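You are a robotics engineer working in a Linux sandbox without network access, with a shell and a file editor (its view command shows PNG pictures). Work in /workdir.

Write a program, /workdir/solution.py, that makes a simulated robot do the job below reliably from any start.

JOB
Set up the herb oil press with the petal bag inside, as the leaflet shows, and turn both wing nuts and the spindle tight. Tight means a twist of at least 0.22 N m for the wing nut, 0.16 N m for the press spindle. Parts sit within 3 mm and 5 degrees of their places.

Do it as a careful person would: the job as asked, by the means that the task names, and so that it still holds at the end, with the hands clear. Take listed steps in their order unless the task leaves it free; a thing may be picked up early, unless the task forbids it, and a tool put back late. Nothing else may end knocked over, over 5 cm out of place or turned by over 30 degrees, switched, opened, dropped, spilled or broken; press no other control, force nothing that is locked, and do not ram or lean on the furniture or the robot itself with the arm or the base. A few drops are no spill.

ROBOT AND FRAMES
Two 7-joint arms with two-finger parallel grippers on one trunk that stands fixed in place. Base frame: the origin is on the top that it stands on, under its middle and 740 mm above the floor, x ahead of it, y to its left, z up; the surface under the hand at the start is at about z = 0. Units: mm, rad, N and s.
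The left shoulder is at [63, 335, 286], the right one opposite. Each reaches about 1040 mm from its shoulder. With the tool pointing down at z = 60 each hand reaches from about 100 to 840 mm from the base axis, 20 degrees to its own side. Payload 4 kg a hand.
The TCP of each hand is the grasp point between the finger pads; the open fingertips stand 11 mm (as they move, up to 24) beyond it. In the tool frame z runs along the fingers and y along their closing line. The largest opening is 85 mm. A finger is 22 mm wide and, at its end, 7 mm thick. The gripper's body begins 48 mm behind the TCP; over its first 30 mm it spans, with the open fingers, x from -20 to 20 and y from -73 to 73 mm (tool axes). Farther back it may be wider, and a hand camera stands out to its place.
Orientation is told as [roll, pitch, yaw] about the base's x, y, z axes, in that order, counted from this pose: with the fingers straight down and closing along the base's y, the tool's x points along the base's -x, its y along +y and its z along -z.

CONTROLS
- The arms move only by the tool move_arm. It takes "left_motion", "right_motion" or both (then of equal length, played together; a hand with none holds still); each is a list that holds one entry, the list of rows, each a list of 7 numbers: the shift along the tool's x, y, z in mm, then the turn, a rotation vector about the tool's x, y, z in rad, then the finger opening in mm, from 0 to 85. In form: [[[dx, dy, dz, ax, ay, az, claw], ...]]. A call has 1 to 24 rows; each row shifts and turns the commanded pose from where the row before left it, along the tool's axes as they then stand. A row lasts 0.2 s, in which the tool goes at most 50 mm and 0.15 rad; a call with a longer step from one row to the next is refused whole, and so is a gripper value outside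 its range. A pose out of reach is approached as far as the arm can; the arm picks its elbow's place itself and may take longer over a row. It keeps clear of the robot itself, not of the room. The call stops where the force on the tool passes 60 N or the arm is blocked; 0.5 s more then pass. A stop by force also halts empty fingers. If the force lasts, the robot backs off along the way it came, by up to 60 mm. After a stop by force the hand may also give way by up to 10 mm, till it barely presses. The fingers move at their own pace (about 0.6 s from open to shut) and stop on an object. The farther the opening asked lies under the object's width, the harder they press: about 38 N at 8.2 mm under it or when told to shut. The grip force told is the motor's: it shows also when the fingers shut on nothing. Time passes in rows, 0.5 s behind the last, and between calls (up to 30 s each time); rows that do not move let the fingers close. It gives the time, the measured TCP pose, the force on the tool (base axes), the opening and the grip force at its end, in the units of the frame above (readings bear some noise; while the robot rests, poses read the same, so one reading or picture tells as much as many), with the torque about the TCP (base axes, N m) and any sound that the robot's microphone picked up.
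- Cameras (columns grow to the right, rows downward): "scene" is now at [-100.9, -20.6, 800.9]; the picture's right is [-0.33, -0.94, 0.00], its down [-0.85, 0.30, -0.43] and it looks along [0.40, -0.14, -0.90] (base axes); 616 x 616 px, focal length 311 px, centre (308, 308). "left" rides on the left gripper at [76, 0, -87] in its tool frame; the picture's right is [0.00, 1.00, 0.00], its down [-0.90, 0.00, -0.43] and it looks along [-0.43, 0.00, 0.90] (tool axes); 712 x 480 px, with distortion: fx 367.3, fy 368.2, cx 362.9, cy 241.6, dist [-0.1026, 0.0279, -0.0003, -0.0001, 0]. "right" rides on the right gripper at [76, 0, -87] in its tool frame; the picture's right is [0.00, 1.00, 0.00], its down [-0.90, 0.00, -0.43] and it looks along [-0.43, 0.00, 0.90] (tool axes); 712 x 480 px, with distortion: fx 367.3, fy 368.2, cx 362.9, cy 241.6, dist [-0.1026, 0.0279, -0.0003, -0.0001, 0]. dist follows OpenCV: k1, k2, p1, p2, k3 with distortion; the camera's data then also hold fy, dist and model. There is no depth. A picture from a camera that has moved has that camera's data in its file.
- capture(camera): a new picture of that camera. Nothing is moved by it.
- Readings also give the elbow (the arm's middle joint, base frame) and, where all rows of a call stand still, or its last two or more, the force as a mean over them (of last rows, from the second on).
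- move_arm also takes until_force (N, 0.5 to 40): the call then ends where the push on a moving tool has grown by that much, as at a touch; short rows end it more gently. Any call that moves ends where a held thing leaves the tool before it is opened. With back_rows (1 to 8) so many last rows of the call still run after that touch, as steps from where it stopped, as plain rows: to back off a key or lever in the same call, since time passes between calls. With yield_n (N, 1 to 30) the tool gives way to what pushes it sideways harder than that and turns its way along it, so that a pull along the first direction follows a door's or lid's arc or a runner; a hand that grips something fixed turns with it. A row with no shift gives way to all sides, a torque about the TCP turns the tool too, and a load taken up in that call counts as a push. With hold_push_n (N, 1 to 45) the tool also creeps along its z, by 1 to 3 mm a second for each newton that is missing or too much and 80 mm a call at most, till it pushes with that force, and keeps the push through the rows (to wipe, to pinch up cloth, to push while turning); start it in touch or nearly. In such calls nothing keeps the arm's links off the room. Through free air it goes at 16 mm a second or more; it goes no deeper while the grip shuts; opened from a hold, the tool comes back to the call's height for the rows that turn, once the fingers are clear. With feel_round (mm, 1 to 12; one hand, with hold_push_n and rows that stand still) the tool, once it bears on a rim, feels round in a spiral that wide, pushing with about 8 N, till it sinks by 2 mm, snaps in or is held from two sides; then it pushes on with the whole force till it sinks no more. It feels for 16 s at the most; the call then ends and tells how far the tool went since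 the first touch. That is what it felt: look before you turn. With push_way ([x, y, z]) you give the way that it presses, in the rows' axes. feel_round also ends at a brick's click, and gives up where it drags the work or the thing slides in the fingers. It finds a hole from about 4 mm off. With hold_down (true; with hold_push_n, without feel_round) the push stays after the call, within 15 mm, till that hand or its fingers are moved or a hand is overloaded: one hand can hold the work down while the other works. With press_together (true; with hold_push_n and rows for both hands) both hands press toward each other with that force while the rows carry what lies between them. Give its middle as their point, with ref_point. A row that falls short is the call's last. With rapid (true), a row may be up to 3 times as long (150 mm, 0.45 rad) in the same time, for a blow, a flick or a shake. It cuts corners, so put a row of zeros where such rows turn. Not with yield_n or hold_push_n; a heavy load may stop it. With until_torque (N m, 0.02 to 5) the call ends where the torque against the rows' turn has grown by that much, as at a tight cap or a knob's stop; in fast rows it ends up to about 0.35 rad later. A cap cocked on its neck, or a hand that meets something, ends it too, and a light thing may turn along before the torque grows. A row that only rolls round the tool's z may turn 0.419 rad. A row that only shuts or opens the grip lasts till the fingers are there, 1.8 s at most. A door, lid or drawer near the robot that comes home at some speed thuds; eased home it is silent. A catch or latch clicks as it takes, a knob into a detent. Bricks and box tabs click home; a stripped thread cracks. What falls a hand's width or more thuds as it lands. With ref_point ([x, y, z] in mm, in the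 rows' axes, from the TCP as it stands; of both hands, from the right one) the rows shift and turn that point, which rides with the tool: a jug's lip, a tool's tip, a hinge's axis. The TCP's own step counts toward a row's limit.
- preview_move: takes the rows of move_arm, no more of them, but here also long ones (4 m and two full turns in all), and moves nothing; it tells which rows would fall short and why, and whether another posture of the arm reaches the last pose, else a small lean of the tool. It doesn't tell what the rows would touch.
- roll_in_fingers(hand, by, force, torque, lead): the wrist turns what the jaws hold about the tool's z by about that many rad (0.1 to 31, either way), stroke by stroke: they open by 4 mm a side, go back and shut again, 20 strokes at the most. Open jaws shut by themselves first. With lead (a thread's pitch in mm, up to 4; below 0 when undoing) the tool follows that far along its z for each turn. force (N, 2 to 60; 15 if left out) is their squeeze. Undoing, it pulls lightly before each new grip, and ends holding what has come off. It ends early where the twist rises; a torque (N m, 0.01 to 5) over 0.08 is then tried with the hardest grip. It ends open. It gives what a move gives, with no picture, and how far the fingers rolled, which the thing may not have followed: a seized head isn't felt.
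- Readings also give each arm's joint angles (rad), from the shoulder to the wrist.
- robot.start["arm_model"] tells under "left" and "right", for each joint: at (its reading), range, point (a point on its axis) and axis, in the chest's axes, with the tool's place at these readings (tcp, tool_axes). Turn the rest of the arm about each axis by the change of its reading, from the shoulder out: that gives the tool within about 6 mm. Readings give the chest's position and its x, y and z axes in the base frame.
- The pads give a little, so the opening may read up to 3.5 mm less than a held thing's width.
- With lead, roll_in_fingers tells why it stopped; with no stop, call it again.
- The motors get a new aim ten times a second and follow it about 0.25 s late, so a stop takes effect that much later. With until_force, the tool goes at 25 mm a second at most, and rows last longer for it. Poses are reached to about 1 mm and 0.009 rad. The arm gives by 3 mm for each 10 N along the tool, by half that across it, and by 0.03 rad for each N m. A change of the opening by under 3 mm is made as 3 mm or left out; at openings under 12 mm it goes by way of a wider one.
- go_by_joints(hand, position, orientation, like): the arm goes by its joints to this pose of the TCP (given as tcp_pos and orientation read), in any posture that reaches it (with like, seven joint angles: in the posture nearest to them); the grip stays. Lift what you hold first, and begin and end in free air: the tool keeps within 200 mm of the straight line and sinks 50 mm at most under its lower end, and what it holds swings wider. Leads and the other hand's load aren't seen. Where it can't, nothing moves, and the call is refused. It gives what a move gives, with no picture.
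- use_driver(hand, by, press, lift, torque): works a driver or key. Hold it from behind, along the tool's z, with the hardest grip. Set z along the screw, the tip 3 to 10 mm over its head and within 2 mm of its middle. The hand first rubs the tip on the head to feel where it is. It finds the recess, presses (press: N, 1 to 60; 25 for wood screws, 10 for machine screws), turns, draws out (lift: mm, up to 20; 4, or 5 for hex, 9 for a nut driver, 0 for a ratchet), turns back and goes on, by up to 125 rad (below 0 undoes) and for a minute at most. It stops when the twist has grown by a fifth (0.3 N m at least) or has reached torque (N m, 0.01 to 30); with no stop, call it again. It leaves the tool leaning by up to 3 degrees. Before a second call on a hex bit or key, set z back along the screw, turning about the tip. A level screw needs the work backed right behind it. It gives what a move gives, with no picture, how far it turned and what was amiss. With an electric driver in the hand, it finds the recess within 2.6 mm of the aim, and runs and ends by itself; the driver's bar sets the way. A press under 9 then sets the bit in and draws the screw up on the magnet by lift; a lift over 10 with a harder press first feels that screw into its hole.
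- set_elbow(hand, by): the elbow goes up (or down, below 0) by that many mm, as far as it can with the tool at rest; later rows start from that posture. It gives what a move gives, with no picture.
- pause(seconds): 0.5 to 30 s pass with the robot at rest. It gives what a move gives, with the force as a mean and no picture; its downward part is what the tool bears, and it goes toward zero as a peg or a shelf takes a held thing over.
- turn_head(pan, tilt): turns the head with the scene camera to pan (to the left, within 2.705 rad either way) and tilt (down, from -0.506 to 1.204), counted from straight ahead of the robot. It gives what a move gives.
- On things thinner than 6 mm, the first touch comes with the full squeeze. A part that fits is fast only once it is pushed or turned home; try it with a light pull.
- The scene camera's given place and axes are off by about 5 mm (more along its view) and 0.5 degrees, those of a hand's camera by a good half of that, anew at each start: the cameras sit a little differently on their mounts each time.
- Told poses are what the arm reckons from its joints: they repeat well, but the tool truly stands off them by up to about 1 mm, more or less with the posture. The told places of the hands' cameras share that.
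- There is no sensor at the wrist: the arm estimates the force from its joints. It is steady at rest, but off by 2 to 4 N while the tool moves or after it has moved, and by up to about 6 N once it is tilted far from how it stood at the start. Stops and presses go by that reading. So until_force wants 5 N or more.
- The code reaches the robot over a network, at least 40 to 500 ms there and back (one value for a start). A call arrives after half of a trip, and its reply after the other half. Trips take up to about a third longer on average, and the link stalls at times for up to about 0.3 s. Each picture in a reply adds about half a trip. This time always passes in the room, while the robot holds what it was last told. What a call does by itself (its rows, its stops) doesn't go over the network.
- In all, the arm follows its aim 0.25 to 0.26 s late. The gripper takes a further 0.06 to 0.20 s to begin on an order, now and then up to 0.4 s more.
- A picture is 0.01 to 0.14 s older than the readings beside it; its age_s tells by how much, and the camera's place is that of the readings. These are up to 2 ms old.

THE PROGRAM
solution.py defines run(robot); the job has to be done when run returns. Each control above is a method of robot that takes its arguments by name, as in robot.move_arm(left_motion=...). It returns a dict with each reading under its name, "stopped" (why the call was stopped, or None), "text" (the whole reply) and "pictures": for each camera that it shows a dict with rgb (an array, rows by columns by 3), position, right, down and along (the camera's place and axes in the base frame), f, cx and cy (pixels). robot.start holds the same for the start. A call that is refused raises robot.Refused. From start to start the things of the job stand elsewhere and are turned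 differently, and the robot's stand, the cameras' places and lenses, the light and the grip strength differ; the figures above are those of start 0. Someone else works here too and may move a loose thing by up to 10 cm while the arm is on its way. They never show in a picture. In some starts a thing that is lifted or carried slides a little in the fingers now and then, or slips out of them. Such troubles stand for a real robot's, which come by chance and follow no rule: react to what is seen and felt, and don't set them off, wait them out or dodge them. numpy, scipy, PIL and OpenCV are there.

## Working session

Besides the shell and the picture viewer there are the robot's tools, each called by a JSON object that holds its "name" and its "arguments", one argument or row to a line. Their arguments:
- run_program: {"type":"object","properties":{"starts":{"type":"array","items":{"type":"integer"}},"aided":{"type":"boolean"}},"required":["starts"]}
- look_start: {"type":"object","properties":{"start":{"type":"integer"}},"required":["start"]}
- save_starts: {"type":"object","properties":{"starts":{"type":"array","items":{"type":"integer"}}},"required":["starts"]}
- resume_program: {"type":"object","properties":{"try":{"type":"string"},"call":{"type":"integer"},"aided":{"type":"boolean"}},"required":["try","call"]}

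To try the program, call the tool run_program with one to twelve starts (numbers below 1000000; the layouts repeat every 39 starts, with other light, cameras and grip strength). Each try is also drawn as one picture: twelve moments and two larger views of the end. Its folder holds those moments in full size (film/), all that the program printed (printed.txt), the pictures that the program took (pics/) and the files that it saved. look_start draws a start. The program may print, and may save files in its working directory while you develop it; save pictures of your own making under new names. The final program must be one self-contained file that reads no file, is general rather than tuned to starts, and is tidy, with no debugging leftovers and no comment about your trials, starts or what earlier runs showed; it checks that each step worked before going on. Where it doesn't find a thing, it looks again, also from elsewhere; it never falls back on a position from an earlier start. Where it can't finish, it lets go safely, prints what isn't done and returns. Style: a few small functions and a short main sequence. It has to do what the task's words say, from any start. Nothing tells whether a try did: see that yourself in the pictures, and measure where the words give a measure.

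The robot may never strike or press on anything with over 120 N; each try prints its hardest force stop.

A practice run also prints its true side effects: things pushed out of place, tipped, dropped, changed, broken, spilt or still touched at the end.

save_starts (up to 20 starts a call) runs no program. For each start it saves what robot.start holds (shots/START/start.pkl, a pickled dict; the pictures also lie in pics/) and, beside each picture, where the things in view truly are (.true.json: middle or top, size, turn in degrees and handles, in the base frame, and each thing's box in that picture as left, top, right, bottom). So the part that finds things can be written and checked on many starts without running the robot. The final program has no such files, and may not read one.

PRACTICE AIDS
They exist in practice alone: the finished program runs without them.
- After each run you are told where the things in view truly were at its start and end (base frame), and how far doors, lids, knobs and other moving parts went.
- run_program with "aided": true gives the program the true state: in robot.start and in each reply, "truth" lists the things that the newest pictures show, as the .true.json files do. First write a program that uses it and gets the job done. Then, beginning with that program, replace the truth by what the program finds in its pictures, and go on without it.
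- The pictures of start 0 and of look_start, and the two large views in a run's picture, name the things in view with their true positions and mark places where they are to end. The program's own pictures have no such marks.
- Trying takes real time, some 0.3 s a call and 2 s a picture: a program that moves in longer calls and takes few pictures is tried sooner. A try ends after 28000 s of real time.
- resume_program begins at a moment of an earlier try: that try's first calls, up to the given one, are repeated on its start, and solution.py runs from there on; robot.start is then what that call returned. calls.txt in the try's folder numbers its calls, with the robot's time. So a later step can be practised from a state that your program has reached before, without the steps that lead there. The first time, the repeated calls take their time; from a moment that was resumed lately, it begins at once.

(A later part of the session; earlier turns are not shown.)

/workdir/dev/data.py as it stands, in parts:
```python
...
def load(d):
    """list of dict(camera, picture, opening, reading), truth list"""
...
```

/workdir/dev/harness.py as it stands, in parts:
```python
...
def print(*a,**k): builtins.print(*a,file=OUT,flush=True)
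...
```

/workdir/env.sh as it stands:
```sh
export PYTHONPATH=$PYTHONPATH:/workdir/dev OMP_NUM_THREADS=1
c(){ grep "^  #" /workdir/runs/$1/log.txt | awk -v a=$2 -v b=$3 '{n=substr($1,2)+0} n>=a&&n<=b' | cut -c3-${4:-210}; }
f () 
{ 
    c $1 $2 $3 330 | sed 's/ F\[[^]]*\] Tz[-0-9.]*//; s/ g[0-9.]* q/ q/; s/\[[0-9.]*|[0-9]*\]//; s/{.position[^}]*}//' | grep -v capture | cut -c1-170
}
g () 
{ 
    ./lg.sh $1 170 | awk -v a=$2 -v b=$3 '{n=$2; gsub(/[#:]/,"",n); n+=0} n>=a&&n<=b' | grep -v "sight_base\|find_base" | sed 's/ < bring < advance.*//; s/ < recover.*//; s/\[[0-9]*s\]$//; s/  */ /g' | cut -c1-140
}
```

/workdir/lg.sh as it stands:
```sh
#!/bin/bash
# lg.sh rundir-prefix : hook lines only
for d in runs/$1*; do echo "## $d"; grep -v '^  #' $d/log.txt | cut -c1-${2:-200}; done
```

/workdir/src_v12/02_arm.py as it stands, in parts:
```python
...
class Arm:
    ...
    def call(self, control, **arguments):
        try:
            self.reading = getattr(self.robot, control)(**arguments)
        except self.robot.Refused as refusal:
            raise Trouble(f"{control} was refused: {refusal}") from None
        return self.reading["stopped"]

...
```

{"name": "run_program", "arguments": {
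  "starts": [2001,2002,2003,2004,2005,2006,2007,2008,2009,2010,2011,2012]
}}

```text
start 2001: the program ran to its end; ended at 959 s after 443 calls; force stops 0; side effects: none; picture: runs/038_start2001/film.png
truly, at the start (base frame, mm): press base middle [238.0, -48.0, 70.0], turned -90.0 degrees; drip dish middle [210.0, 194.0, 22.0], turned -90.0 degrees; perforated cylinder middle [221.0, 294.0, 41.0], turned -90.0 degrees; petal bag middle [376.0, 166.0, 27.0], turned 5.0 degrees; wooden piston middle [321.0, 317.0, 32.0], turned 83.0 degrees; crossbar middle [333.0, -378.0, 23.0], turned -170.0 degrees; spacer sleeve middle [394.0, -201.0, 34.0], turned -32.0 degrees; spacer sleeve middle [279.0, -223.0, 34.0], turned -92.0 degrees; wing nut middle [191.0, -295.0, 21.0], turned -2.0 degrees; wing nut middle [419.0, -291.0, 13.0], turned -39.0 degrees; press spindle middle [319.0, -253.0, 25.0], turned -94.0 degrees; press leaflet middle [528.0, -48.0, 133.0], turned -90.0 degrees; screw board middle [276.0, -298.0, 19.0], turned -92.0 degrees; dish board middle [271.0, 234.0, 5.0], turned -90.0 degrees
truly, at the end (base frame, mm): press base middle [238.0, -48.0, 70.0], turned -90.0 degrees; drip dish middle [238.0, -49.0, 25.0], turned -16.0 degrees; perforated cylinder middle [238.0, -48.0, 48.0], turned -137.0 degrees; wooden piston middle [237.0, -47.0, 81.0], turned 23.0 degrees; crossbar middle [238.0, -48.0, 117.0], turned -91.0 degrees; spacer sleeve middle [238.0, -119.0, 85.0], turned 1.0 degrees; spacer sleeve middle [238.0, 21.0, 85.0], turned -54.0 degrees; wing nut middle [238.0, -118.0, 136.0], turned -76.0 degrees; wing nut middle [238.0, 22.0, 136.0], turned 37.0 degrees; press spindle middle [238.0, -48.0, 147.0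], turned 35.0 degrees; desk fan plug middle [636.0, 660.0, 290.0], turned -90.0 degrees
The press is set up; both wing nuts and the spindle are tight.

start 2002: the program ran to its end; ended at 2032 s after 908 calls; force stops 0; side effects: none; picture: runs/038_start2002/film.png
truly, at the start (base frame, mm): press base middle [238.0, -148.0, 70.0], turned -90.0 degrees; drip dish middle [180.0, 112.0, 22.0], turned -98.0 degrees; perforated cylinder middle [203.0, 210.0, 41.0], turned -98.0 degrees; petal bag middle [289.0, 35.0, 27.0], turned -173.0 degrees; wooden piston middle [393.0, 133.0, 29.0], turned 126.0 degrees; crossbar middle [273.0, -508.0, 24.0], turned 0.0 degrees; spacer sleeve middle [198.0, -353.0, 34.0], turned -90.0 degrees; spacer sleeve middle [322.0, -400.0, 34.0], turned 62.0 degrees; wing nut middle [305.0, -313.0, 18.0], turned 16.0 degrees; wing nut middle [314.0, -438.0, 18.0], turned -7.0 degrees; press spindle middle [396.0, -431.0, 25.0], turned -112.0 degrees; press leaflet middle [523.0, -140.0, 133.0], turned -90.0 degrees; dish board middle [245.0, 144.0, 5.0], turned -98.0 degrees; screw board middle [273.0, -428.0, 19.0], turned -90.0 degrees
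truly, at the end (base frame, mm): press base middle [237.0, -148.0, 70.0], turned -90.0 degrees; drip dish middle [238.0, -148.0, 25.0], turned -57.0 degrees; perforated cylinder middle [238.0, -148.0, 48.0], turned -41.0 degrees; wooden piston middle [237.0, -148.0, 81.0], turned 78.0 degrees; crossbar middle [238.0, -149.0, 117.0], turned 90.0 degrees; spacer sleeve middle [238.0, -79.0, 85.0], turned -10.0 degrees; spacer sleeve middle [237.0, -219.0, 85.0], turned 109.0 degrees; wing nut middle [237.0, -218.0, 136.0], turned -129.0 degrees; wing nut middle [238.0, -78.0, 136.0], turned -179.0 degrees; press spindle middle [600.0, -520.0, 25.0], turned -173.0 degrees; desk fan plug middle [636.0, 560.0, 290.0], turned -90.0 degrees; desk fan cord middle [371.0, 603.0, 171.0]; press leaflet middle [523.0, -140.0, 133.0], turned -90.0 degrees
Stopped because the spindle cannot be grasped. Not done: the spindle into the crossbar, tight.

start 2003: the program ran to its end; ended at 1086 s after 477 calls; force stops 0; side effects: none; picture: runs/038_start2003/film.png
truly, at the start (base frame, mm): press base middle [238.0, -148.0, 70.0], turned -90.0 degrees; drip dish middle [191.0, 100.0, 22.0], turned -85.0 degrees; perforated cylinder middle [194.0, 201.0, 41.0], turned -85.0 degrees; petal bag middle [370.0, 48.0, 27.0], turned -73.0 degrees; wooden piston middle [311.0, 153.0, 32.0], turned 7.0 degrees; crossbar middle [273.0, -508.0, 24.0], turned 0.0 degrees; spacer sleeve middle [288.0, -298.0, 25.0], turned 82.0 degrees; spacer sleeve middle [399.0, -322.0, 34.0], turned 113.0 degrees; wing nut middle [387.0, -458.0, 18.0], turned -3.0 degrees; wing nut middle [387.0, -391.0, 18.0], turned 71.0 degrees; press spindle middle [328.0, -347.0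, 25.0], turned 19.0 degrees; press leaflet middle [527.0, -136.0, 133.0], turned -89.0 degrees; screw board middle [273.0, -428.0, 19.0], turned -90.0 degrees; dish board middle [248.0, 145.0, 5.0], turned -85.0 degrees
truly, at the end (base frame, mm): press base middle [238.0, -148.0, 70.0], turned -90.0 degrees; drip dish middle [238.0, -147.0, 25.0], turned -28.0 degrees; perforated cylinder middle [237.0, -147.0, 48.0], turned -132.0 degrees; petal bag middle [237.0, -148.0, 40.0], turned -78.0 degrees; wooden piston middle [237.0, -146.0, 81.0], turned -9.0 degrees; crossbar middle [237.0, -149.0, 117.0], turned 90.0 degrees; spacer sleeve middle [238.0, -78.0, 85.0], turned 125.0 degrees; spacer sleeve middle [238.0, -218.0, 85.0], turned 153.0 degrees; wing nut middle [238.0, -78.0, 136.0], turned 177.0 degrees; wing nut middle [238.0, -218.0, 136.0], turned 150.0 degrees; press spindle middle [237.0, -149.0, 147.0], turned 11.0 degrees; desk fan plug middle [636.0, 560.0, 290.0], turned -90.0 degrees; desk fan cord middle [371.0, 603.0, 171.0]; press leaflet middle [527.0, -136.0, 133.0], turned -89.0 degrees
The press is set up; both wing nuts and the spindle are tight.

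start 2004: the program ran to its end; ended at 997 s after 498 calls; force stops 0; side effects: none; picture: runs/038_start2004/film.png
truly, at the start (base frame, mm): press base middle [238.0, -148.0, 70.0], turned -90.0 degrees; drip dish middle [185.0, 98.0, 22.0], turned -99.0 degrees; perforated cylinder middle [211.0, 195.0, 41.0], turned -99.0 degrees; petal bag middle [309.0, 27.0, 27.0], turned 87.0 degrees; wooden piston middle [319.0, 223.0, 32.0], turned 64.0 degrees; crossbar middle [273.0, -508.0, 24.0], turned 0.0 degrees; spacer sleeve middle [375.0, -339.0, 34.0], turned -3.0 degrees; spacer sleeve middle [320.0, -332.0, 34.0], turned -37.0 degrees; wing nut middle [273.0, -428.0, 21.0], turned 0.0 degrees; press spindle middle [335.0, -430.0, 25.0], turned 148.0 degrees; press leaflet middle [529.0, -100.0, 133.0], turned -89.0 degrees; screw board middle [273.0, -428.0, 19.0], turned -90.0 degrees; dish board middle [251.0, 128.0, 5.0], turned -99.0 degrees
truly, at the end (base frame, mm): press base middle [237.0, -148.0, 70.0], turned -90.0 degrees; drip dish middle [237.0, -147.0, 25.0], turned -52.0 degrees; perforated cylinder middle [238.0, -148.0, 48.0], turned -134.0 degrees; wooden piston middle [237.0, -148.0, 81.0], turned 16.0 degrees; crossbar middle [237.0, -149.0, 117.0], turned 89.0 degrees; spacer sleeve middle [237.0, -218.0, 85.0], turned 29.0 degrees; spacer sleeve middle [238.0, -78.0, 85.0], turned 7.0 degrees; wing nut middle [238.0, -78.0, 136.0], turned -70.0 degrees; wing nut middle [237.0, -218.0, 136.0], turned 16.0 degrees; press spindle middle [237.0, -149.0, 147.0], turned -104.0 degrees; desk fan plug middle [636.0, 560.0, 290.0], turned -90.0 degrees; desk fan cord middle [371.0, 603.0, 171.0]; press leaflet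 middle [529.0, -100.0, 133.0], turned -89.0 degrees
The press is set up; both wing nuts and the spindle are tight.

start 2005: the program ran to its end; ended at 1405 s after 617 calls; force stops 1, the hardest at 60 N; side effects: none; picture: runs/038_start2005/film.png
truly, at the start (base frame, mm): press base middle [238.0, -148.0, 70.0], turned -90.0 degrees; drip dish middle [185.0, 88.0, 22.0], turned -81.0 degrees; perforated cylinder middle [179.0, 188.0, 41.0], turned -81.0 degrees; petal bag middle [388.0, 144.0, 23.0], turned 60.0 degrees; wooden piston middle [310.0, 254.0, 32.0], turned -170.0 degrees; crossbar middle [351.0, -539.0, 16.0], turned 84.0 degrees; spacer sleeve middle [323.0, -339.0, 34.0], turned 100.0 degrees; spacer sleeve middle [289.0, -398.0, 34.0], turned -172.0 degrees; wing nut middle [250.0, -466.0, 18.0], turned 63.0 degrees; press spindle middle [358.0, -388.0, 51.0], turned -180.0 degrees; press leaflet middle [530.0, -108.0, 133.0], turned -90.0 degrees; screw board middle [273.0, -428.0, 19.0], turned -90.0 degrees
truly, at the end (base frame, mm): press base middle [238.0, -148.0, 70.0], turned -90.0 degrees; drip dish middle [239.0, -148.0, 25.0], turned -23.0 degrees; perforated cylinder middle [239.0, -147.0, 48.0], turned 7.0 degrees; wooden piston middle [238.0, -147.0, 81.0], turned 135.0 degrees; crossbar middle [239.0, -147.0, 117.0], turned 90.0 degrees; spacer sleeve middle [239.0, -78.0, 85.0], turned 143.0 degrees; spacer sleeve middle [238.0, -218.0, 85.0], turned -130.0 degrees; wing nut middle [238.0, -218.0, 136.0], turned -51.0 degrees; wing nut middle [238.0, -78.0, 136.0], turned -106.0 degrees; press spindle middle [239.0, -147.0, 147.0], turned -112.0 degrees; desk fan plug middle [636.0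, 560.0, 290.0], turned -90.0 degrees; desk fan cord middle [371.0, 603.0, 171.0]; press leaflet middle [530.0, -108.0, 133.0], turned -90.0 degrees
The press is set up; both wing nuts and the spindle are tight.

start 2006: the program ran to its end; ended at 1013 s after 504 calls; force stops 0; side effects: none; picture: runs/038_start2006/film.png
truly, at the start (base frame, mm): press base middle [238.0, -98.0, 70.0], turned -90.0 degrees; drip dish middle [194.0, 138.0, 22.0], turned -93.0 degrees; perforated cylinder middle [209.0, 237.0, 41.0], turned -93.0 degrees; petal bag middle [367.0, 204.0, 27.0], turned 90.0 degrees; wooden piston middle [333.0, 288.0, 32.0], turned -51.0 degrees; crossbar middle [273.0, -458.0, 24.0], turned 0.0 degrees; spacer sleeve middle [282.0, -381.0, 34.0], turned 160.0 degrees; spacer sleeve middle [315.0, -223.0, 9.0], turned -180.0 degrees; wing nut middle [188.0, -378.0, 21.0], turned 0.0 degrees; wing nut middle [302.0, -295.0, 18.0], turned 149.0 degrees; press spindle middle [410.0, -388.0, 21.0], turned 5.0 degrees; press leaflet middle [529.0, -39.0, 133.0], turned -88.0 degrees; screw board middle [273.0, -378.0, 19.0], turned -90.0 degrees
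truly, at the end (base frame, mm): press base middle [238.0, -98.0, 70.0], turned -90.0 degrees; drip dish middle [239.0, -98.0, 25.0], turned -46.0 degrees; perforated cylinder middle [239.0, -99.0, 48.0], turned -124.0 degrees; wooden piston middle [238.0, -100.0, 81.0], turned -116.0 degrees; crossbar middle [239.0, -98.0, 117.0], turned 90.0 degrees; spacer sleeve middle [238.0, -168.0, 85.0], turned -144.0 degrees; spacer sleeve middle [239.0, -28.0, 85.0], turned 48.0 degrees; wing nut middle [238.0, -168.0, 136.0], turned -90.0 degrees; wing nut middle [238.0, -28.0, 136.0], turned -8.0 degrees; press spindle middle [239.0, -98.0, 147.0], turned -102.0 degrees; desk fan plug middle [636.0, 610.0, 290.0], turned -90.0 degrees; desk fan cord middle [371.0, 653.0, 171.0]
The press is set up; both wing nuts and the spindle are tight.

start 2007: the program ran to its end; ended at 1398 s after 680 calls; force stops 0; side effects: none; picture: runs/038_start2007/film.png
truly, at the start (base frame, mm): press base middle [238.0, -148.0, 70.0], turned -90.0 degrees; drip dish middle [200.0, 92.0, 22.0], turned -81.0 degrees; perforated cylinder middle [403.0, 155.0, 38.0], turned -118.0 degrees; petal bag middle [299.0, 247.0, 27.0], turned 68.0 degrees; wooden piston middle [380.0, 41.0, 32.0], turned -178.0 degrees; crossbar middle [307.0, -509.0, 23.0], turned 78.0 degrees; spacer sleeve middle [368.0, -430.0, 34.0], turned -63.0 degrees; spacer sleeve middle [377.0, -533.0, 34.0], turned 95.0 degrees; wing nut middle [417.0, -472.0, 9.0], turned -13.0 degrees; press spindle middle [355.0, -352.0, 25.0], turned 64.0 degrees; press leaflet middle [535.0, -163.0, 133.0], turned -90.0 degrees; screw board middle [269.0, -429.0, 19.0], turned -86.0 degrees
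truly, at the end (base frame, mm): press base middle [238.0, -148.0, 70.0], turned -90.0 degrees; drip dish middle [238.0, -147.0, 25.0], turned -40.0 degrees; perforated cylinder middle [238.0, -148.0, 48.0], turned -173.0 degrees; wooden piston middle [238.0, -148.0, 81.0], turned 178.0 degrees; crossbar middle [238.0, -149.0, 117.0], turned -90.0 degrees; spacer sleeve middle [238.0, -218.0, 85.0], turned -23.0 degrees; spacer sleeve middle [238.0, -78.0, 85.0], turned 179.0 degrees; wing nut middle [238.0, -218.0, 136.0], turned -92.0 degrees; wing nut middle [238.0, -78.0, 136.0], turned -78.0 degrees; press spindle middle [238.0, -149.0, 147.0], turned 148.0 degrees; desk fan plug middle [636.0, 560.0, 290.0], turned -90.0 degrees; desk fan cord middle [371.0, 603.0, 171.0]; press leaflet middle [535.0, -163.0, 133.0], turned -90.0 degrees
The press is set up; both wing nuts and the spindle are tight.

start 2008: the program did not end by itself; ended at 2143 s after 1124 calls; force stops 0; side effects: none; picture: runs/038_start2008/film.png
truly, at the start (base frame, mm): press base middle [238.0, -148.0, 70.0], turned -90.0 degrees; drip dish middle [213.0, 92.0, 22.0], turned -90.0 degrees; perforated cylinder middle [403.0, 240.0, 38.0], turned 57.0 degrees; petal bag middle [385.0, 0.0, 23.0], turned -121.0 degrees; wooden piston middle [315.0, 247.0, 32.0], turned 178.0 degrees; crossbar middle [273.0, -508.0, 24.0], turned 0.0 degrees; spacer sleeve middle [331.0, -434.0, 34.0], turned 89.0 degrees; spacer sleeve middle [407.0, -377.0, 34.0], turned -173.0 degrees; wing nut middle [273.0, -428.0, 21.0], turned 0.0 degrees; press spindle middle [357.0, -311.0, 21.0], turned 42.0 degrees; press leaflet middle [533.0, -134.0, 133.0], turned -90.0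 degrees; dish board middle [273.0, 132.0, 5.0], turned -90.0 degrees; screw board middle [273.0, -428.0, 19.0], turned -90.0 degrees
truly, at the end (base frame, mm): press base middle [238.0, -148.0, 70.0], turned -90.0 degrees; drip dish middle [238.0, -147.0, 25.0], turned -47.0 degrees; perforated cylinder middle [238.0, -147.0, 48.0], turned -86.0 degrees; wooden piston middle [238.0, -146.0, 81.0], turned 110.0 degrees; crossbar middle [237.0, -148.0, 117.0], turned 90.0 degrees; spacer sleeve middle [238.0, -218.0, 85.0], turned 133.0 degrees; spacer sleeve middle [238.0, -78.0, 86.0], turned -116.0 degrees; wing nut middle [238.0, -78.0, 143.0], turned -17.0 degrees; wing nut middle [238.0, -218.0, 136.0], turned 25.0 degrees; press spindle middle [359.0, -314.0, 21.0], turned 10.0 degrees; desk fan plug middle [636.0, 560.0, 290.0], turned -90.0 degrees; desk fan cord middle [371.0, 603.0, 171.0]; press leaflet middle [533.0, -134.0, 133.0], turned -90.0 degrees; dish board middle [273.0, 132.0, 5.0], turned -90.0 degrees; screw board middle [273.0, -428.0, 19.0], turned -90.0 degrees

start 2009: the program ran to its end; ended at 2376 s after 1093 calls; force stops 0; side effects: none; picture: runs/038_start2009/film.png
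truly, at the start (base frame, mm): press base middle [238.0, -148.0, 70.0], turned -90.0 degrees; drip dish middle [198.0, 67.0, 22.0], turned -82.0 degrees; perforated cylinder middle [401.0, 130.0, 38.0], turned 116.0 degrees; petal bag middle [300.0, 114.0, 27.0], turned -160.0 degrees; wooden piston middle [328.0, 225.0, 32.0], turned 2.0 degrees; crossbar middle [273.0, -508.0, 24.0], turned 0.0 degrees; spacer sleeve middle [198.0, -353.0, 34.0], turned -90.0 degrees; spacer sleeve middle [395.0, -377.0, 34.0], turned 122.0 degrees; wing nut middle [392.0, -448.0, 18.0], turned 58.0 degrees; wing nut middle [323.0, -391.0, 18.0], turned 56.0 degrees; press spindle middle [316.0, -312.0, 21.0], turned 120.0 degrees; press leaflet middle [526.0, -151.0, 133.0], turned -89.0 degrees; dish board middle [251.0, 115.0, 5.0], turned -82.0 degrees; screw board middle [273.0, -428.0, 19.0], turned -90.0 degrees
truly, at the end (base frame, mm): press base middle [238.0, -148.0, 70.0], turned -90.0 degrees; drip dish middle [239.0, -148.0, 25.0], turned -109.0 degrees; perforated cylinder middle [238.0, -149.0, 48.0], turned 62.0 degrees; wooden piston middle [238.0, -149.0, 81.0], turned -27.0 degrees; crossbar middle [238.0, -148.0, 117.0], turned 90.0 degrees; spacer sleeve middle [237.0, -218.0, 85.0], turned -124.0 degrees; spacer sleeve middle [238.0, -78.0, 86.0], turned -177.0 degrees; wing nut middle [237.0, -218.0, 136.0], turned 35.0 degrees; wing nut middle [319.0, -386.0, 18.0], turned 57.0 degrees; press spindle middle [301.0, 84.0, 25.0], turned 105.0 degrees; desk fan plug middle [636.0, 560.0, 290.0], turned -90.0 degrees; desk fan cord middle [371.0, 603.0, 171.0]; press leaflet middle [526.0, -151.0, 133.0], turned -89.0 degrees
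Stopped because the nut cannot be grasped. Not done: a wing nut onto a post, tight; the spindle into the crossbar, tight.

start 2010: the program ran to its end; ended at 1326 s after 568 calls; force stops 0; side effects: none; picture: runs/038_start2010/film.png
truly, at the start (base frame, mm): press base middle [238.0, -148.0, 70.0], turned -90.0 degrees; drip dish middle [177.0, 88.0, 22.0], turned -93.0 degrees; perforated cylinder middle [193.0, 187.0, 41.0], turned -93.0 degrees; petal bag middle [345.0, 135.0, 27.0], turned -30.0 degrees; wooden piston middle [328.0, 221.0, 32.0], turned 33.0 degrees; crossbar middle [268.0, -508.0, 24.0], turned 0.0 degrees; spacer sleeve middle [349.0, -312.0, 34.0], turned -56.0 degrees; spacer sleeve middle [306.0, -282.0, 9.0], turned -7.0 degrees; wing nut middle [303.0, -554.0, 11.0], turned -170.0 degrees; press spindle middle [299.0, -399.0, 25.0], turned 96.0 degrees; press leaflet middle [520.0, -66.0, 133.0], turned -90.0 degrees; dish board middle [239.0, 124.0, 5.0], turned -93.0 degrees; screw board middle [268.0, -428.0, 19.0], turned -90.0 degrees
truly, at the end (base frame, mm): press base middle [238.0, -148.0, 70.0], turned -90.0 degrees; drip dish middle [239.0, -148.0, 25.0], turned -49.0 degrees; perforated cylinder middle [238.0, -148.0, 48.0], turned -36.0 degrees; wooden piston middle [238.0, -148.0, 81.0], turned -9.0 degrees; crossbar middle [239.0, -148.0, 117.0], turned 90.0 degrees; spacer sleeve middle [238.0, -218.0, 85.0], turned -26.0 degrees; spacer sleeve middle [238.0, -79.0, 85.0], turned 122.0 degrees; wing nut middle [238.0, -218.0, 136.0], turned -99.0 degrees; wing nut middle [238.0, -78.0, 136.0], turned -149.0 degrees; press spindle middle [239.0, -148.0, 147.0], turned -19.0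 degrees; desk fan plug middle [636.0, 560.0, 290.0], turned -90.0 degrees; desk fan cord middle [371.0, 603.0, 171.0]
The press is set up; both wing nuts and the spindle are tight.

start 2011: the program ran to its end; ended at 1243 s after 587 calls; force stops 0; side effects: none; picture: runs/038_start2011/film.png
truly, at the start (base frame, mm): press base middle [238.0, -148.0, 70.0], turned -90.0 degrees; drip dish middle [199.0, 80.0, 22.0], turned -80.0 degrees; perforated cylinder middle [263.0, 264.0, 39.0], turned -90.0 degrees; petal bag middle [327.0, 185.0, 27.0], turned 83.0 degrees; wooden piston middle [354.0, 14.0, 30.0], turned 165.0 degrees; crossbar middle [349.0, -548.0, 13.0], turned 178.0 degrees; spacer sleeve middle [370.0, -446.0, 34.0], turned -152.0 degrees; spacer sleeve middle [333.0, -449.0, 34.0], turned 19.0 degrees; wing nut middle [189.0, -414.0, 21.0], turned -2.0 degrees; wing nut middle [362.0, -324.0, 18.0], turned -7.0 degrees; press spindle middle [361.0, -380.0, 51.0], turned 178.0 degrees; press leaflet middle [528.0, -148.0, 133.0], turned -90.0 degrees; screw board middle [274.0, -417.0, 19.0], turned -92.0 degrees
truly, at the end (base frame, mm): press base middle [238.0, -148.0, 70.0], turned -90.0 degrees; drip dish middle [239.0, -148.0, 25.0], turned -35.0 degrees; perforated cylinder middle [239.0, -149.0, 48.0], turned 66.0 degrees; wooden piston middle [238.0, -150.0, 81.0], turned -146.0 degrees; crossbar middle [239.0, -148.0, 117.0], turned -90.0 degrees; spacer sleeve middle [239.0, -78.0, 85.0], turned -81.0 degrees; spacer sleeve middle [238.0, -218.0, 85.0], turned 78.0 degrees; wing nut middle [238.0, -218.0, 136.0], turned -106.0 degrees; wing nut middle [238.0, -78.0, 136.0], turned -121.0 degrees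; press spindle middle [239.0, -148.0, 147.0], turned -43.0 degrees; desk fan plug middle [636.0, 560.0, 290.0], turned -90.0 degrees; desk fan cord middle [371.0, 603.0, 171.0]; press leaflet middle [528.0, -148.0, 133.0], turned -90.0 degrees
The press is set up; both wing nuts and the spindle are tight.

start 2012: the program ran to its end; ended at 1353 s after 560 calls; force stops 0; side effects: none; picture: runs/038_start2012/film.png
truly, at the start (base frame, mm): press base middle [238.0, -48.0, 70.0], turned -90.0 degrees; drip dish middle [198.0, 194.0, 22.0], turned -91.0 degrees; perforated cylinder middle [209.0, 294.0, 41.0], turned -91.0 degrees; petal bag middle [368.0, 79.0, 23.0], turned 52.0 degrees; wooden piston middle [338.0, 281.0, 32.0], turned -174.0 degrees; crossbar middle [378.0, -435.0, 16.0], turned -156.0 degrees; spacer sleeve middle [388.0, -183.0, 9.0], turned 179.0 degrees; spacer sleeve middle [311.0, -182.0, 9.0], turned 0.0 degrees; wing nut middle [300.0, -330.0, 18.0], turned -89.0 degrees; wing nut middle [320.0, -248.0, 18.0], turned 78.0 degrees; press spindle middle [349.0, -351.0, 25.0], turned 179.0 degrees; press leaflet middle [528.0, -48.0, 133.0], turned -90.0 degrees; screw board middle [273.0, -328.0, 19.0], turned -90.0 degrees; dish board middle [258.0, 233.0, 5.0], turned -91.0 degrees
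truly, at the end (base frame, mm): press base middle [238.0, -48.0, 70.0], turned -90.0 degrees; drip dish middle [238.0, -49.0, 25.0], turned -17.0 degrees; perforated cylinder middle [238.0, -48.0, 48.0], turned -44.0 degrees; wooden piston middle [239.0, -48.0, 81.0], turned 125.0 degrees; crossbar middle [238.0, -49.0, 117.0], turned -90.0 degrees; spacer sleeve middle [238.0, -118.0, 85.0], turned -30.0 degrees; spacer sleeve middle [238.0, 21.0, 85.0], turned 1.0 degrees; wing nut middle [238.0, 22.0, 136.0], turned 11.0 degrees; wing nut middle [238.0, -118.0, 136.0], turned -34.0 degrees; press spindle middle [238.0, -49.0, 147.0], turned -15.0 degrees; desk fan plug middle [636.0, 660.0, 290.0], turned -90.0 degrees
The press is set up; both wing nuts and the spindle are tight.
```

```bash
cd /workdir; ls runs/038_start2008 | head; cat runs/038_start2008/printed.txt | tail -5 | cut -c1-300; tail -4 runs/038_start2008/calls.txt | cut -c1-400; ls runs/038_start2008/pics | wc -l; ls runs/038_start2009/pics | wc -l; ls runs/038_start2008/pics | tail -3; du -sh runs | tail -1; df -h /workdir | tail -1
```

```text
calls.txt
film
film.png
pics
printed.txt
solution.py
1121 2139.0 s move_arm
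1122 2139.1 s capture
1123 2143.0 s move_arm
1124 2143.1 s capture
592
486
995_right.png
999_right.json
999_right.png
4.6G	runs
/dev/vda        252G  6.3G   75G   8% /
```

View /workdir/runs/038_start2008/film.png

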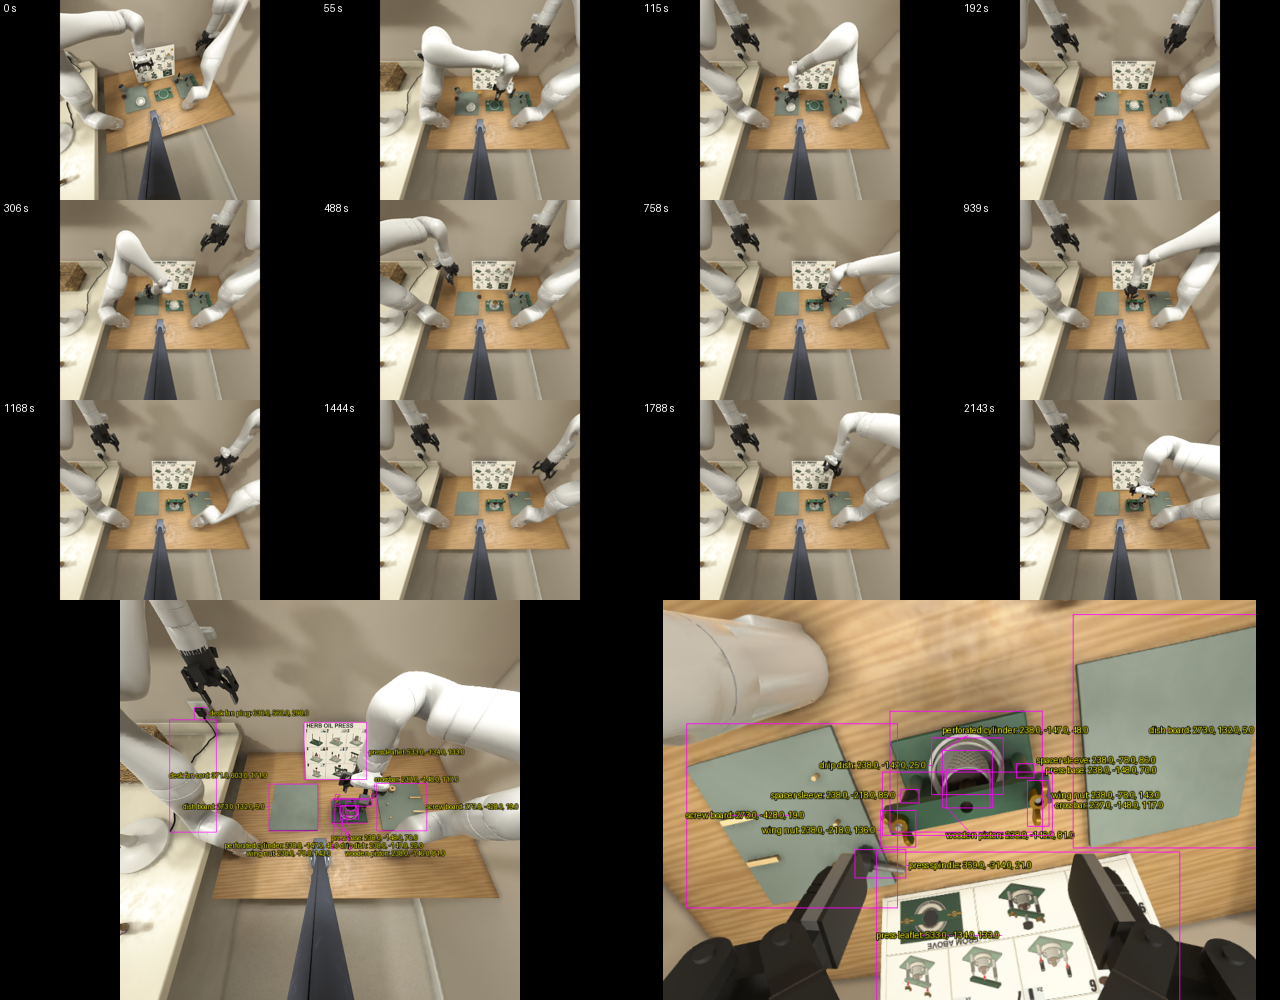

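```bash
cd /workdir && awk '$2>880 && $2<1260 {printf "%s:%d%s ", $1,$2,($4=="capture"?"C":($4=="move_arm"?"":$4))}' runs/038_start2008/calls.txt | fold -w 200; echo; cat runs/038_start2008/pics/999_right.json | cut -c1-400; cat dev/mont.py
```

```text
480:881 481:881C 482:885 483:889 484:889C 485:890 486:891 487:892 488:893 489:894 490:898 491:898C 492:899 493:901 494:902 495:903 496:904 497:904C 498:905 499:906 500:907 501:908 502:909 503:909C 504
:910 505:911 506:912 507:913 508:914 509:914C 510:915 511:916 512:917 513:918 514:919 515:920 516:920C 517:921 518:922 519:923 520:924 521:925 522:925C 523:926 524:927 525:928 526:928 527:929 528:930 
529:931 530:931C 531:932 532:933 533:934 534:935 535:936 536:936C 537:937 538:938 539:939 540:940 541:941 542:941C 543:942 544:943 545:944 546:945 547:947 548:949 549:950 550:951 551:952 552:954 553:9
54C 554:958 555:959C 556:962 557:964 558:966 559:968 560:969 561:969C 562:971 563:973 564:974 565:975C 566:976 567:978 568:980 569:980C 570:982 571:983 572:986 573:986C 574:990 575:990C 576:994 577:99
4C 578:999 579:1003 580:1003C 581:1007 582:1007C 583:1011 584:1011C 585:1022 586:1024set_elbow 587:1025 588:1025C 589:1027set_elbow 590:1031 591:1031C 592:1035 593:1035C 594:1044 595:1046 596:1048 597
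:1049 598:1051 599:1051C 600:1053 601:1055 602:1056 603:1056C 604:1058 605:1060 606:1062 607:1062C 608:1063 609:1066 610:1068 611:1068C 612:1072 613:1072C 614:1076 615:1076C 616:1082 617:1083 618:1085
 619:1085C 620:1089 621:1089C 622:1093 623:1093C 624:1094set_elbow 625:1099 626:1102 627:1102C 628:1106 629:1106C 630:1110 631:1110C 632:1114 633:1118 634:1118C 635:1122 636:1122C 637:1126 638:1126C 6
39:1131 640:1135 641:1135C 642:1139 643:1139C 644:1143 645:1143C 646:1147 647:1150 648:1150C 649:1154 650:1154C 651:1158 652:1158C 653:1167 654:1168 655:1169 656:1170 657:1171set_elbow 658:1172 659:11
78go_by_joints 660:1180 661:1181C 662:1185 663:1185C 664:1189 665:1191 666:1192 667:1194 668:1195 669:1196C 670:1198 671:1199 672:1201 673:1201C 674:1203 675:1204 676:1206 677:1206C 678:1208 679:1209 
680:1214 681:1214C 682:1218 683:1218C 684:1222 685:1222C 686:1227 687:1229 688:1230C 689:1233 690:1234C 691:1237 692:1237C 693:1248 694:1250 695:1250C 696:1254 697:1254C 698:1257 699:1258C 
{"position": [444.8, -152.8, 400.2], "right": [-0.9828, -0.1847, 0.0063], "down": [-0.1641, 0.8878, 0.4301], "along": [-0.0849, 0.4217, -0.9028], "f": 367.3, "cx": 362.9, "cy": 241.6, "fy": 368.2, "dist": [-0.1026, 0.0279, -0.0003, -0.0001, 0], "model": "radial", "age_s": 0.085}
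import sys,cv2,numpy as np
# usage: mont.py out cols scale [rot] files...
out,cols,sc=sys.argv[1],int(sys.argv[2]),float(sys.argv[3]); fs=sys.argv[4:]
rot=fs[0]=='rot'
if rot: fs=fs[1:]
ims=[]
for f in fs:
    im=cv2.imread(f)
    if rot: im=im[::-1,::-1].copy()
    im=cv2.resize(im,None,fx=sc,fy=sc,interpolation=cv2.INTER_CUBIC if sc>1 else cv2.INTER_AREA)
    cv2.putText(im,f.split('/')[-1][:-4],(4,14),0,0.5,(0,0,255),1); ims.append(im)
H=max(i.shape[0] for i in ims);W=max(i.shape[1] for i in ims)
ims=[cv2.copyMakeBorder(i,0,H-i.shape[0],0,W-i.shape[1],0) for i in ims]
while len(ims)%cols: ims.append(ims[0]*0)
cv2.imwrite(out,np.vstack([np.hstack(ims[i:i+cols]) for i in range(0,len(ims),cols)]))
```

View /workdir/runs/038_start2002/film.png

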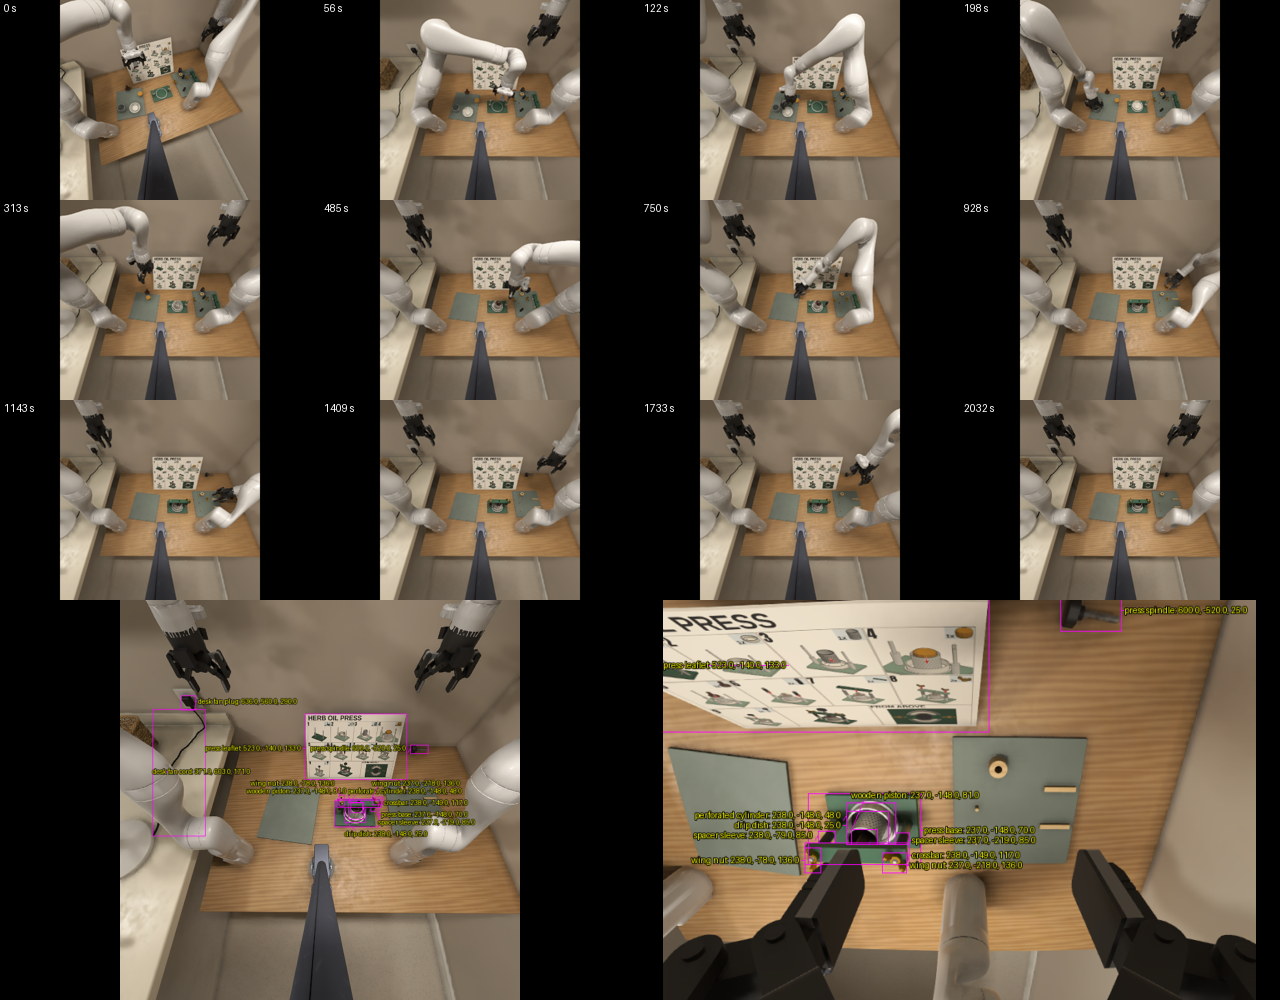

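```bash
cd /workdir && P=runs/038_start2008/pics; python dev/mont.py v/a.png 3 0.6 $P/484_right.png $P/491_right.png $P/497_right.png $P/542_right.png $P/553_right.png $P/555_right.png $P/561_right.png $P/565_right.png $P/569_right.png; awk '$2>860 && $2<1200 {printf "%s:%d%s ", $1,$2,($4=="capture"?"C":($4=="move_arm"?"":$4))}' runs/038_start2002/calls.txt | tr ' ' '\n' | grep "[a-zC]" | tr '\n' ' '
```

```text
416:868C 418:876C 420:880C 423:894C 429:903set_elbow 433:911set_elbow 435:915set_elbow 437:918C 445:932set_elbow 447:934C 450:940C 451:944set_elbow 453:947C 460:959C 469:972C 510:1092C 511:1102set_elbow 513:1111go_by_joints 515:1115C 517:1121C 518:1128set_elbow 520:1132set_elbow 524:1140set_elbow 526:1143C 533:1153set_elbow 537:1165set_elbow 539:1167C 546:1180set_elbow 548:1184C 550:1189C 551:1193set_elbow 553:1196C [ WARN:0@0.014] global loadsave.cpp:275 findDecoder imread_('runs/038_start2008/pics/484_right.png'): can't open/read file: check file path/integrity
Traceback (most recent call last):
  File "/workdir/dev/mont.py", line 10, in <module>
    im=cv2.resize(im,None,fx=sc,fy=sc,interpolation=cv2.INTER_CUBIC if sc>1 else cv2.INTER_AREA)
cv2.error: OpenCV(4.12.0) /io/opencv/modules/imgproc/src/resize.cpp:4208: error: (-215:Assertion failed) !ssize.empty() in function 'resize'
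```

View /workdir/v/a.png

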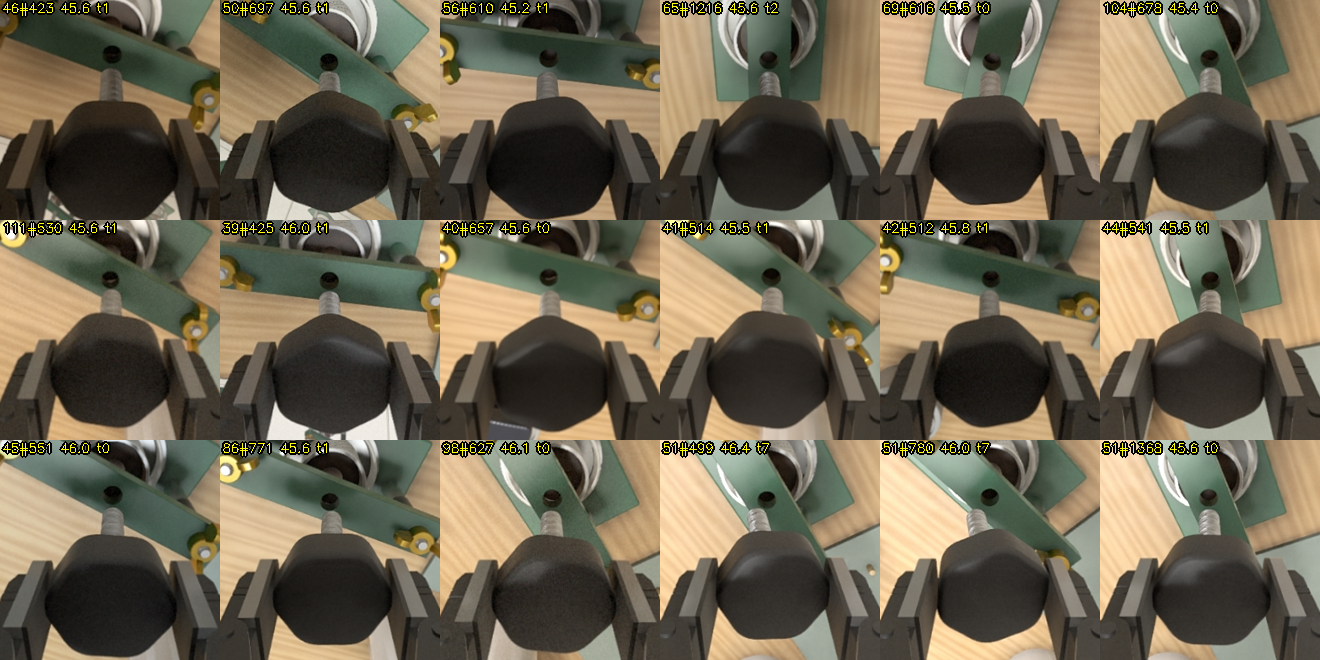

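```bash
cd /workdir && cat > dev/pics.sh <<'E'
#!/bin/bash
# pics.sh RUN cols scale call... : montage of the pictures of these capture calls -> v/a.png
d=runs/$1; c=$2; s=$3; shift 3; fs=""
for n in "$@"; do k=$(awk -v n=$n '$4=="capture"{i++} $1==n{print i}' $d/calls.txt); fs="$fs $d/pics/$(ls $d/pics | grep png | grep -v '^000_' | sort -n | sed -n ${k}p)"; done
python dev/mont.py v/a.png $c $s $fs
E
chmod +x dev/pics.sh; dev/pics.sh 038_start2008 3 0.6 484 491 497 542 553 555 561 565 569
```

```text
(no output)
```

View /workdir/v/a.png

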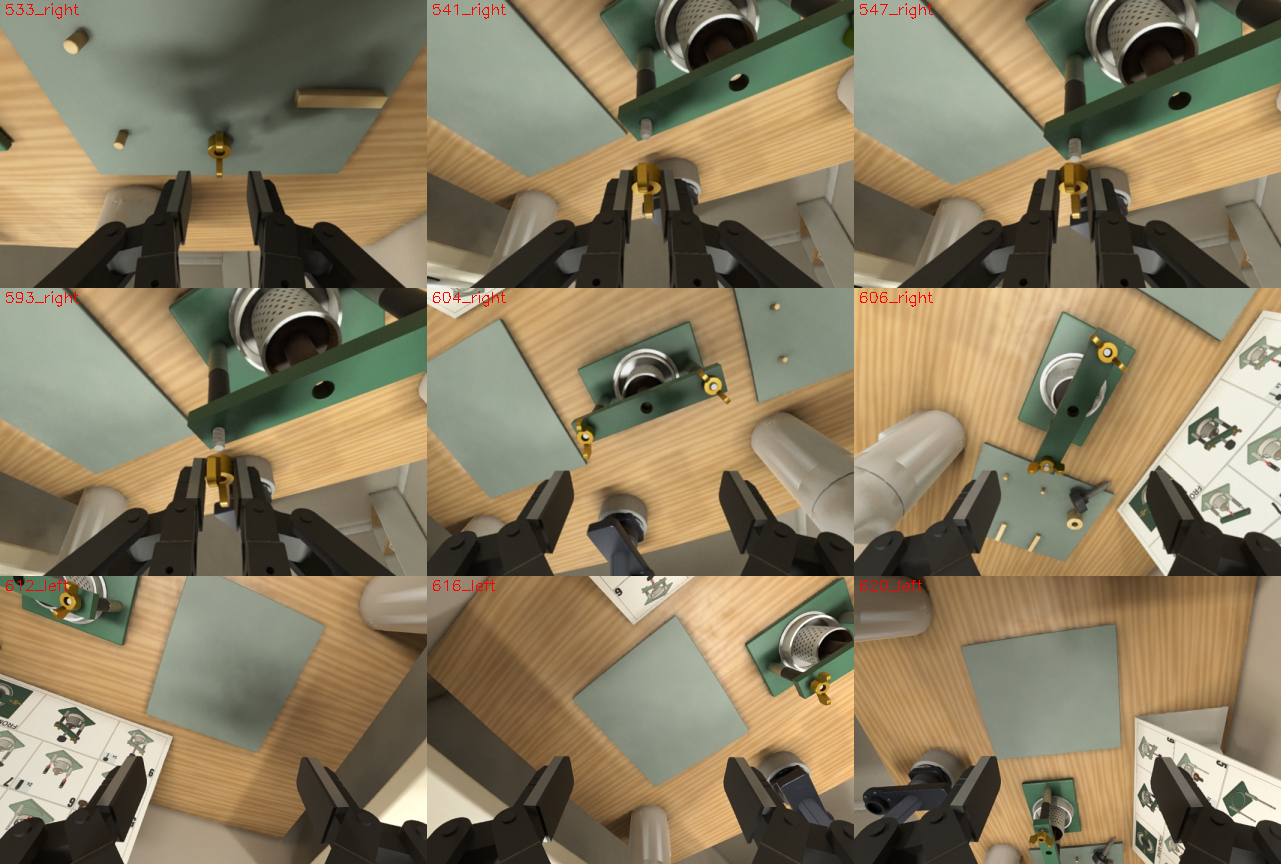

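```bash
cd /workdir && . ./env.sh && python - <<'E'
import cv2,glob,json,numpy as np
P='runs/038_start2008/pics/'
fs=sorted([f for f in glob.glob(P+'*.png') if 533<=int(f.split('/')[-1].split('_')[0])<=600],key=lambda f:int(f.split('/')[-1].split('_')[0]))
ims=[]
for f in fs:
    im=cv2.imread(f)[180:380,300:430]; im=cv2.resize(im,None,fx=1.7,fy=1.7,interpolation=cv2.INTER_CUBIC); j=json.load(open(f[:-3]+'json'))
    cv2.putText(im,f.split('/')[-1][:3],(4,14),0,0.5,(0,0,255),1); ims.append(im)
    R=np.c_[j['right'],j['down'],j['along']]; T=np.array([[0,1,0],[-.9,0,-.43],[-.43,0,.9]]).T
    Rt=R@np.linalg.inv(T); print(f[-13:],(np.array(j['position'])-Rt@[76,0,-87]).round(1),Rt[:,2].round(2),Rt[:,1].round(2))
while len(ims)%6: ims.append(ims[0]*0)
cv2.imwrite('v/a.png',np.vstack([np.hstack(ims[i:i+6]) for i in range(0,len(ims),6)]))
E
```

```text
533_right.png [ 210.3 -426.2   77.1] [-0.39 -0.   -0.93] [-0. -1.  0.]
541_right.png [241.2 -79.  195.4] [-0.33  0.19 -0.93] [-0.5  -0.86  0.  ]
547_right.png [240.2 -77.6 174.4] [-0.33  0.19 -0.93] [-0.5  -0.87 -0.  ]
553_right.png [239.9 -78.7 175. ] [-0.33  0.19 -0.93] [-0.5  -0.87 -0.  ]
559_right.png [241.3 -78.3 174.5] [-0.32  0.18 -0.93] [-0.5  -0.86  0.  ]
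566_right.png [238.4 -77.5 174.1] [-0.33  0.19 -0.93] [-0.5  -0.86 -0.  ]
572_right.png [243.4 -80.2 174.3] [-0.33  0.18 -0.93] [-0.49 -0.87  0.01]
580_right.png [237.2 -77.3 174.5] [-0.33  0.19 -0.93] [-0.5  -0.86 -0.  ]
586_right.png [241.9 -76.4 173.4] [-0.33  0.19 -0.93] [-0.5  -0.87  0.01]
593_right.png [240.2 -78.6 173.7] [-0.33  0.18 -0.93] [-0.5  -0.87  0.01]
```

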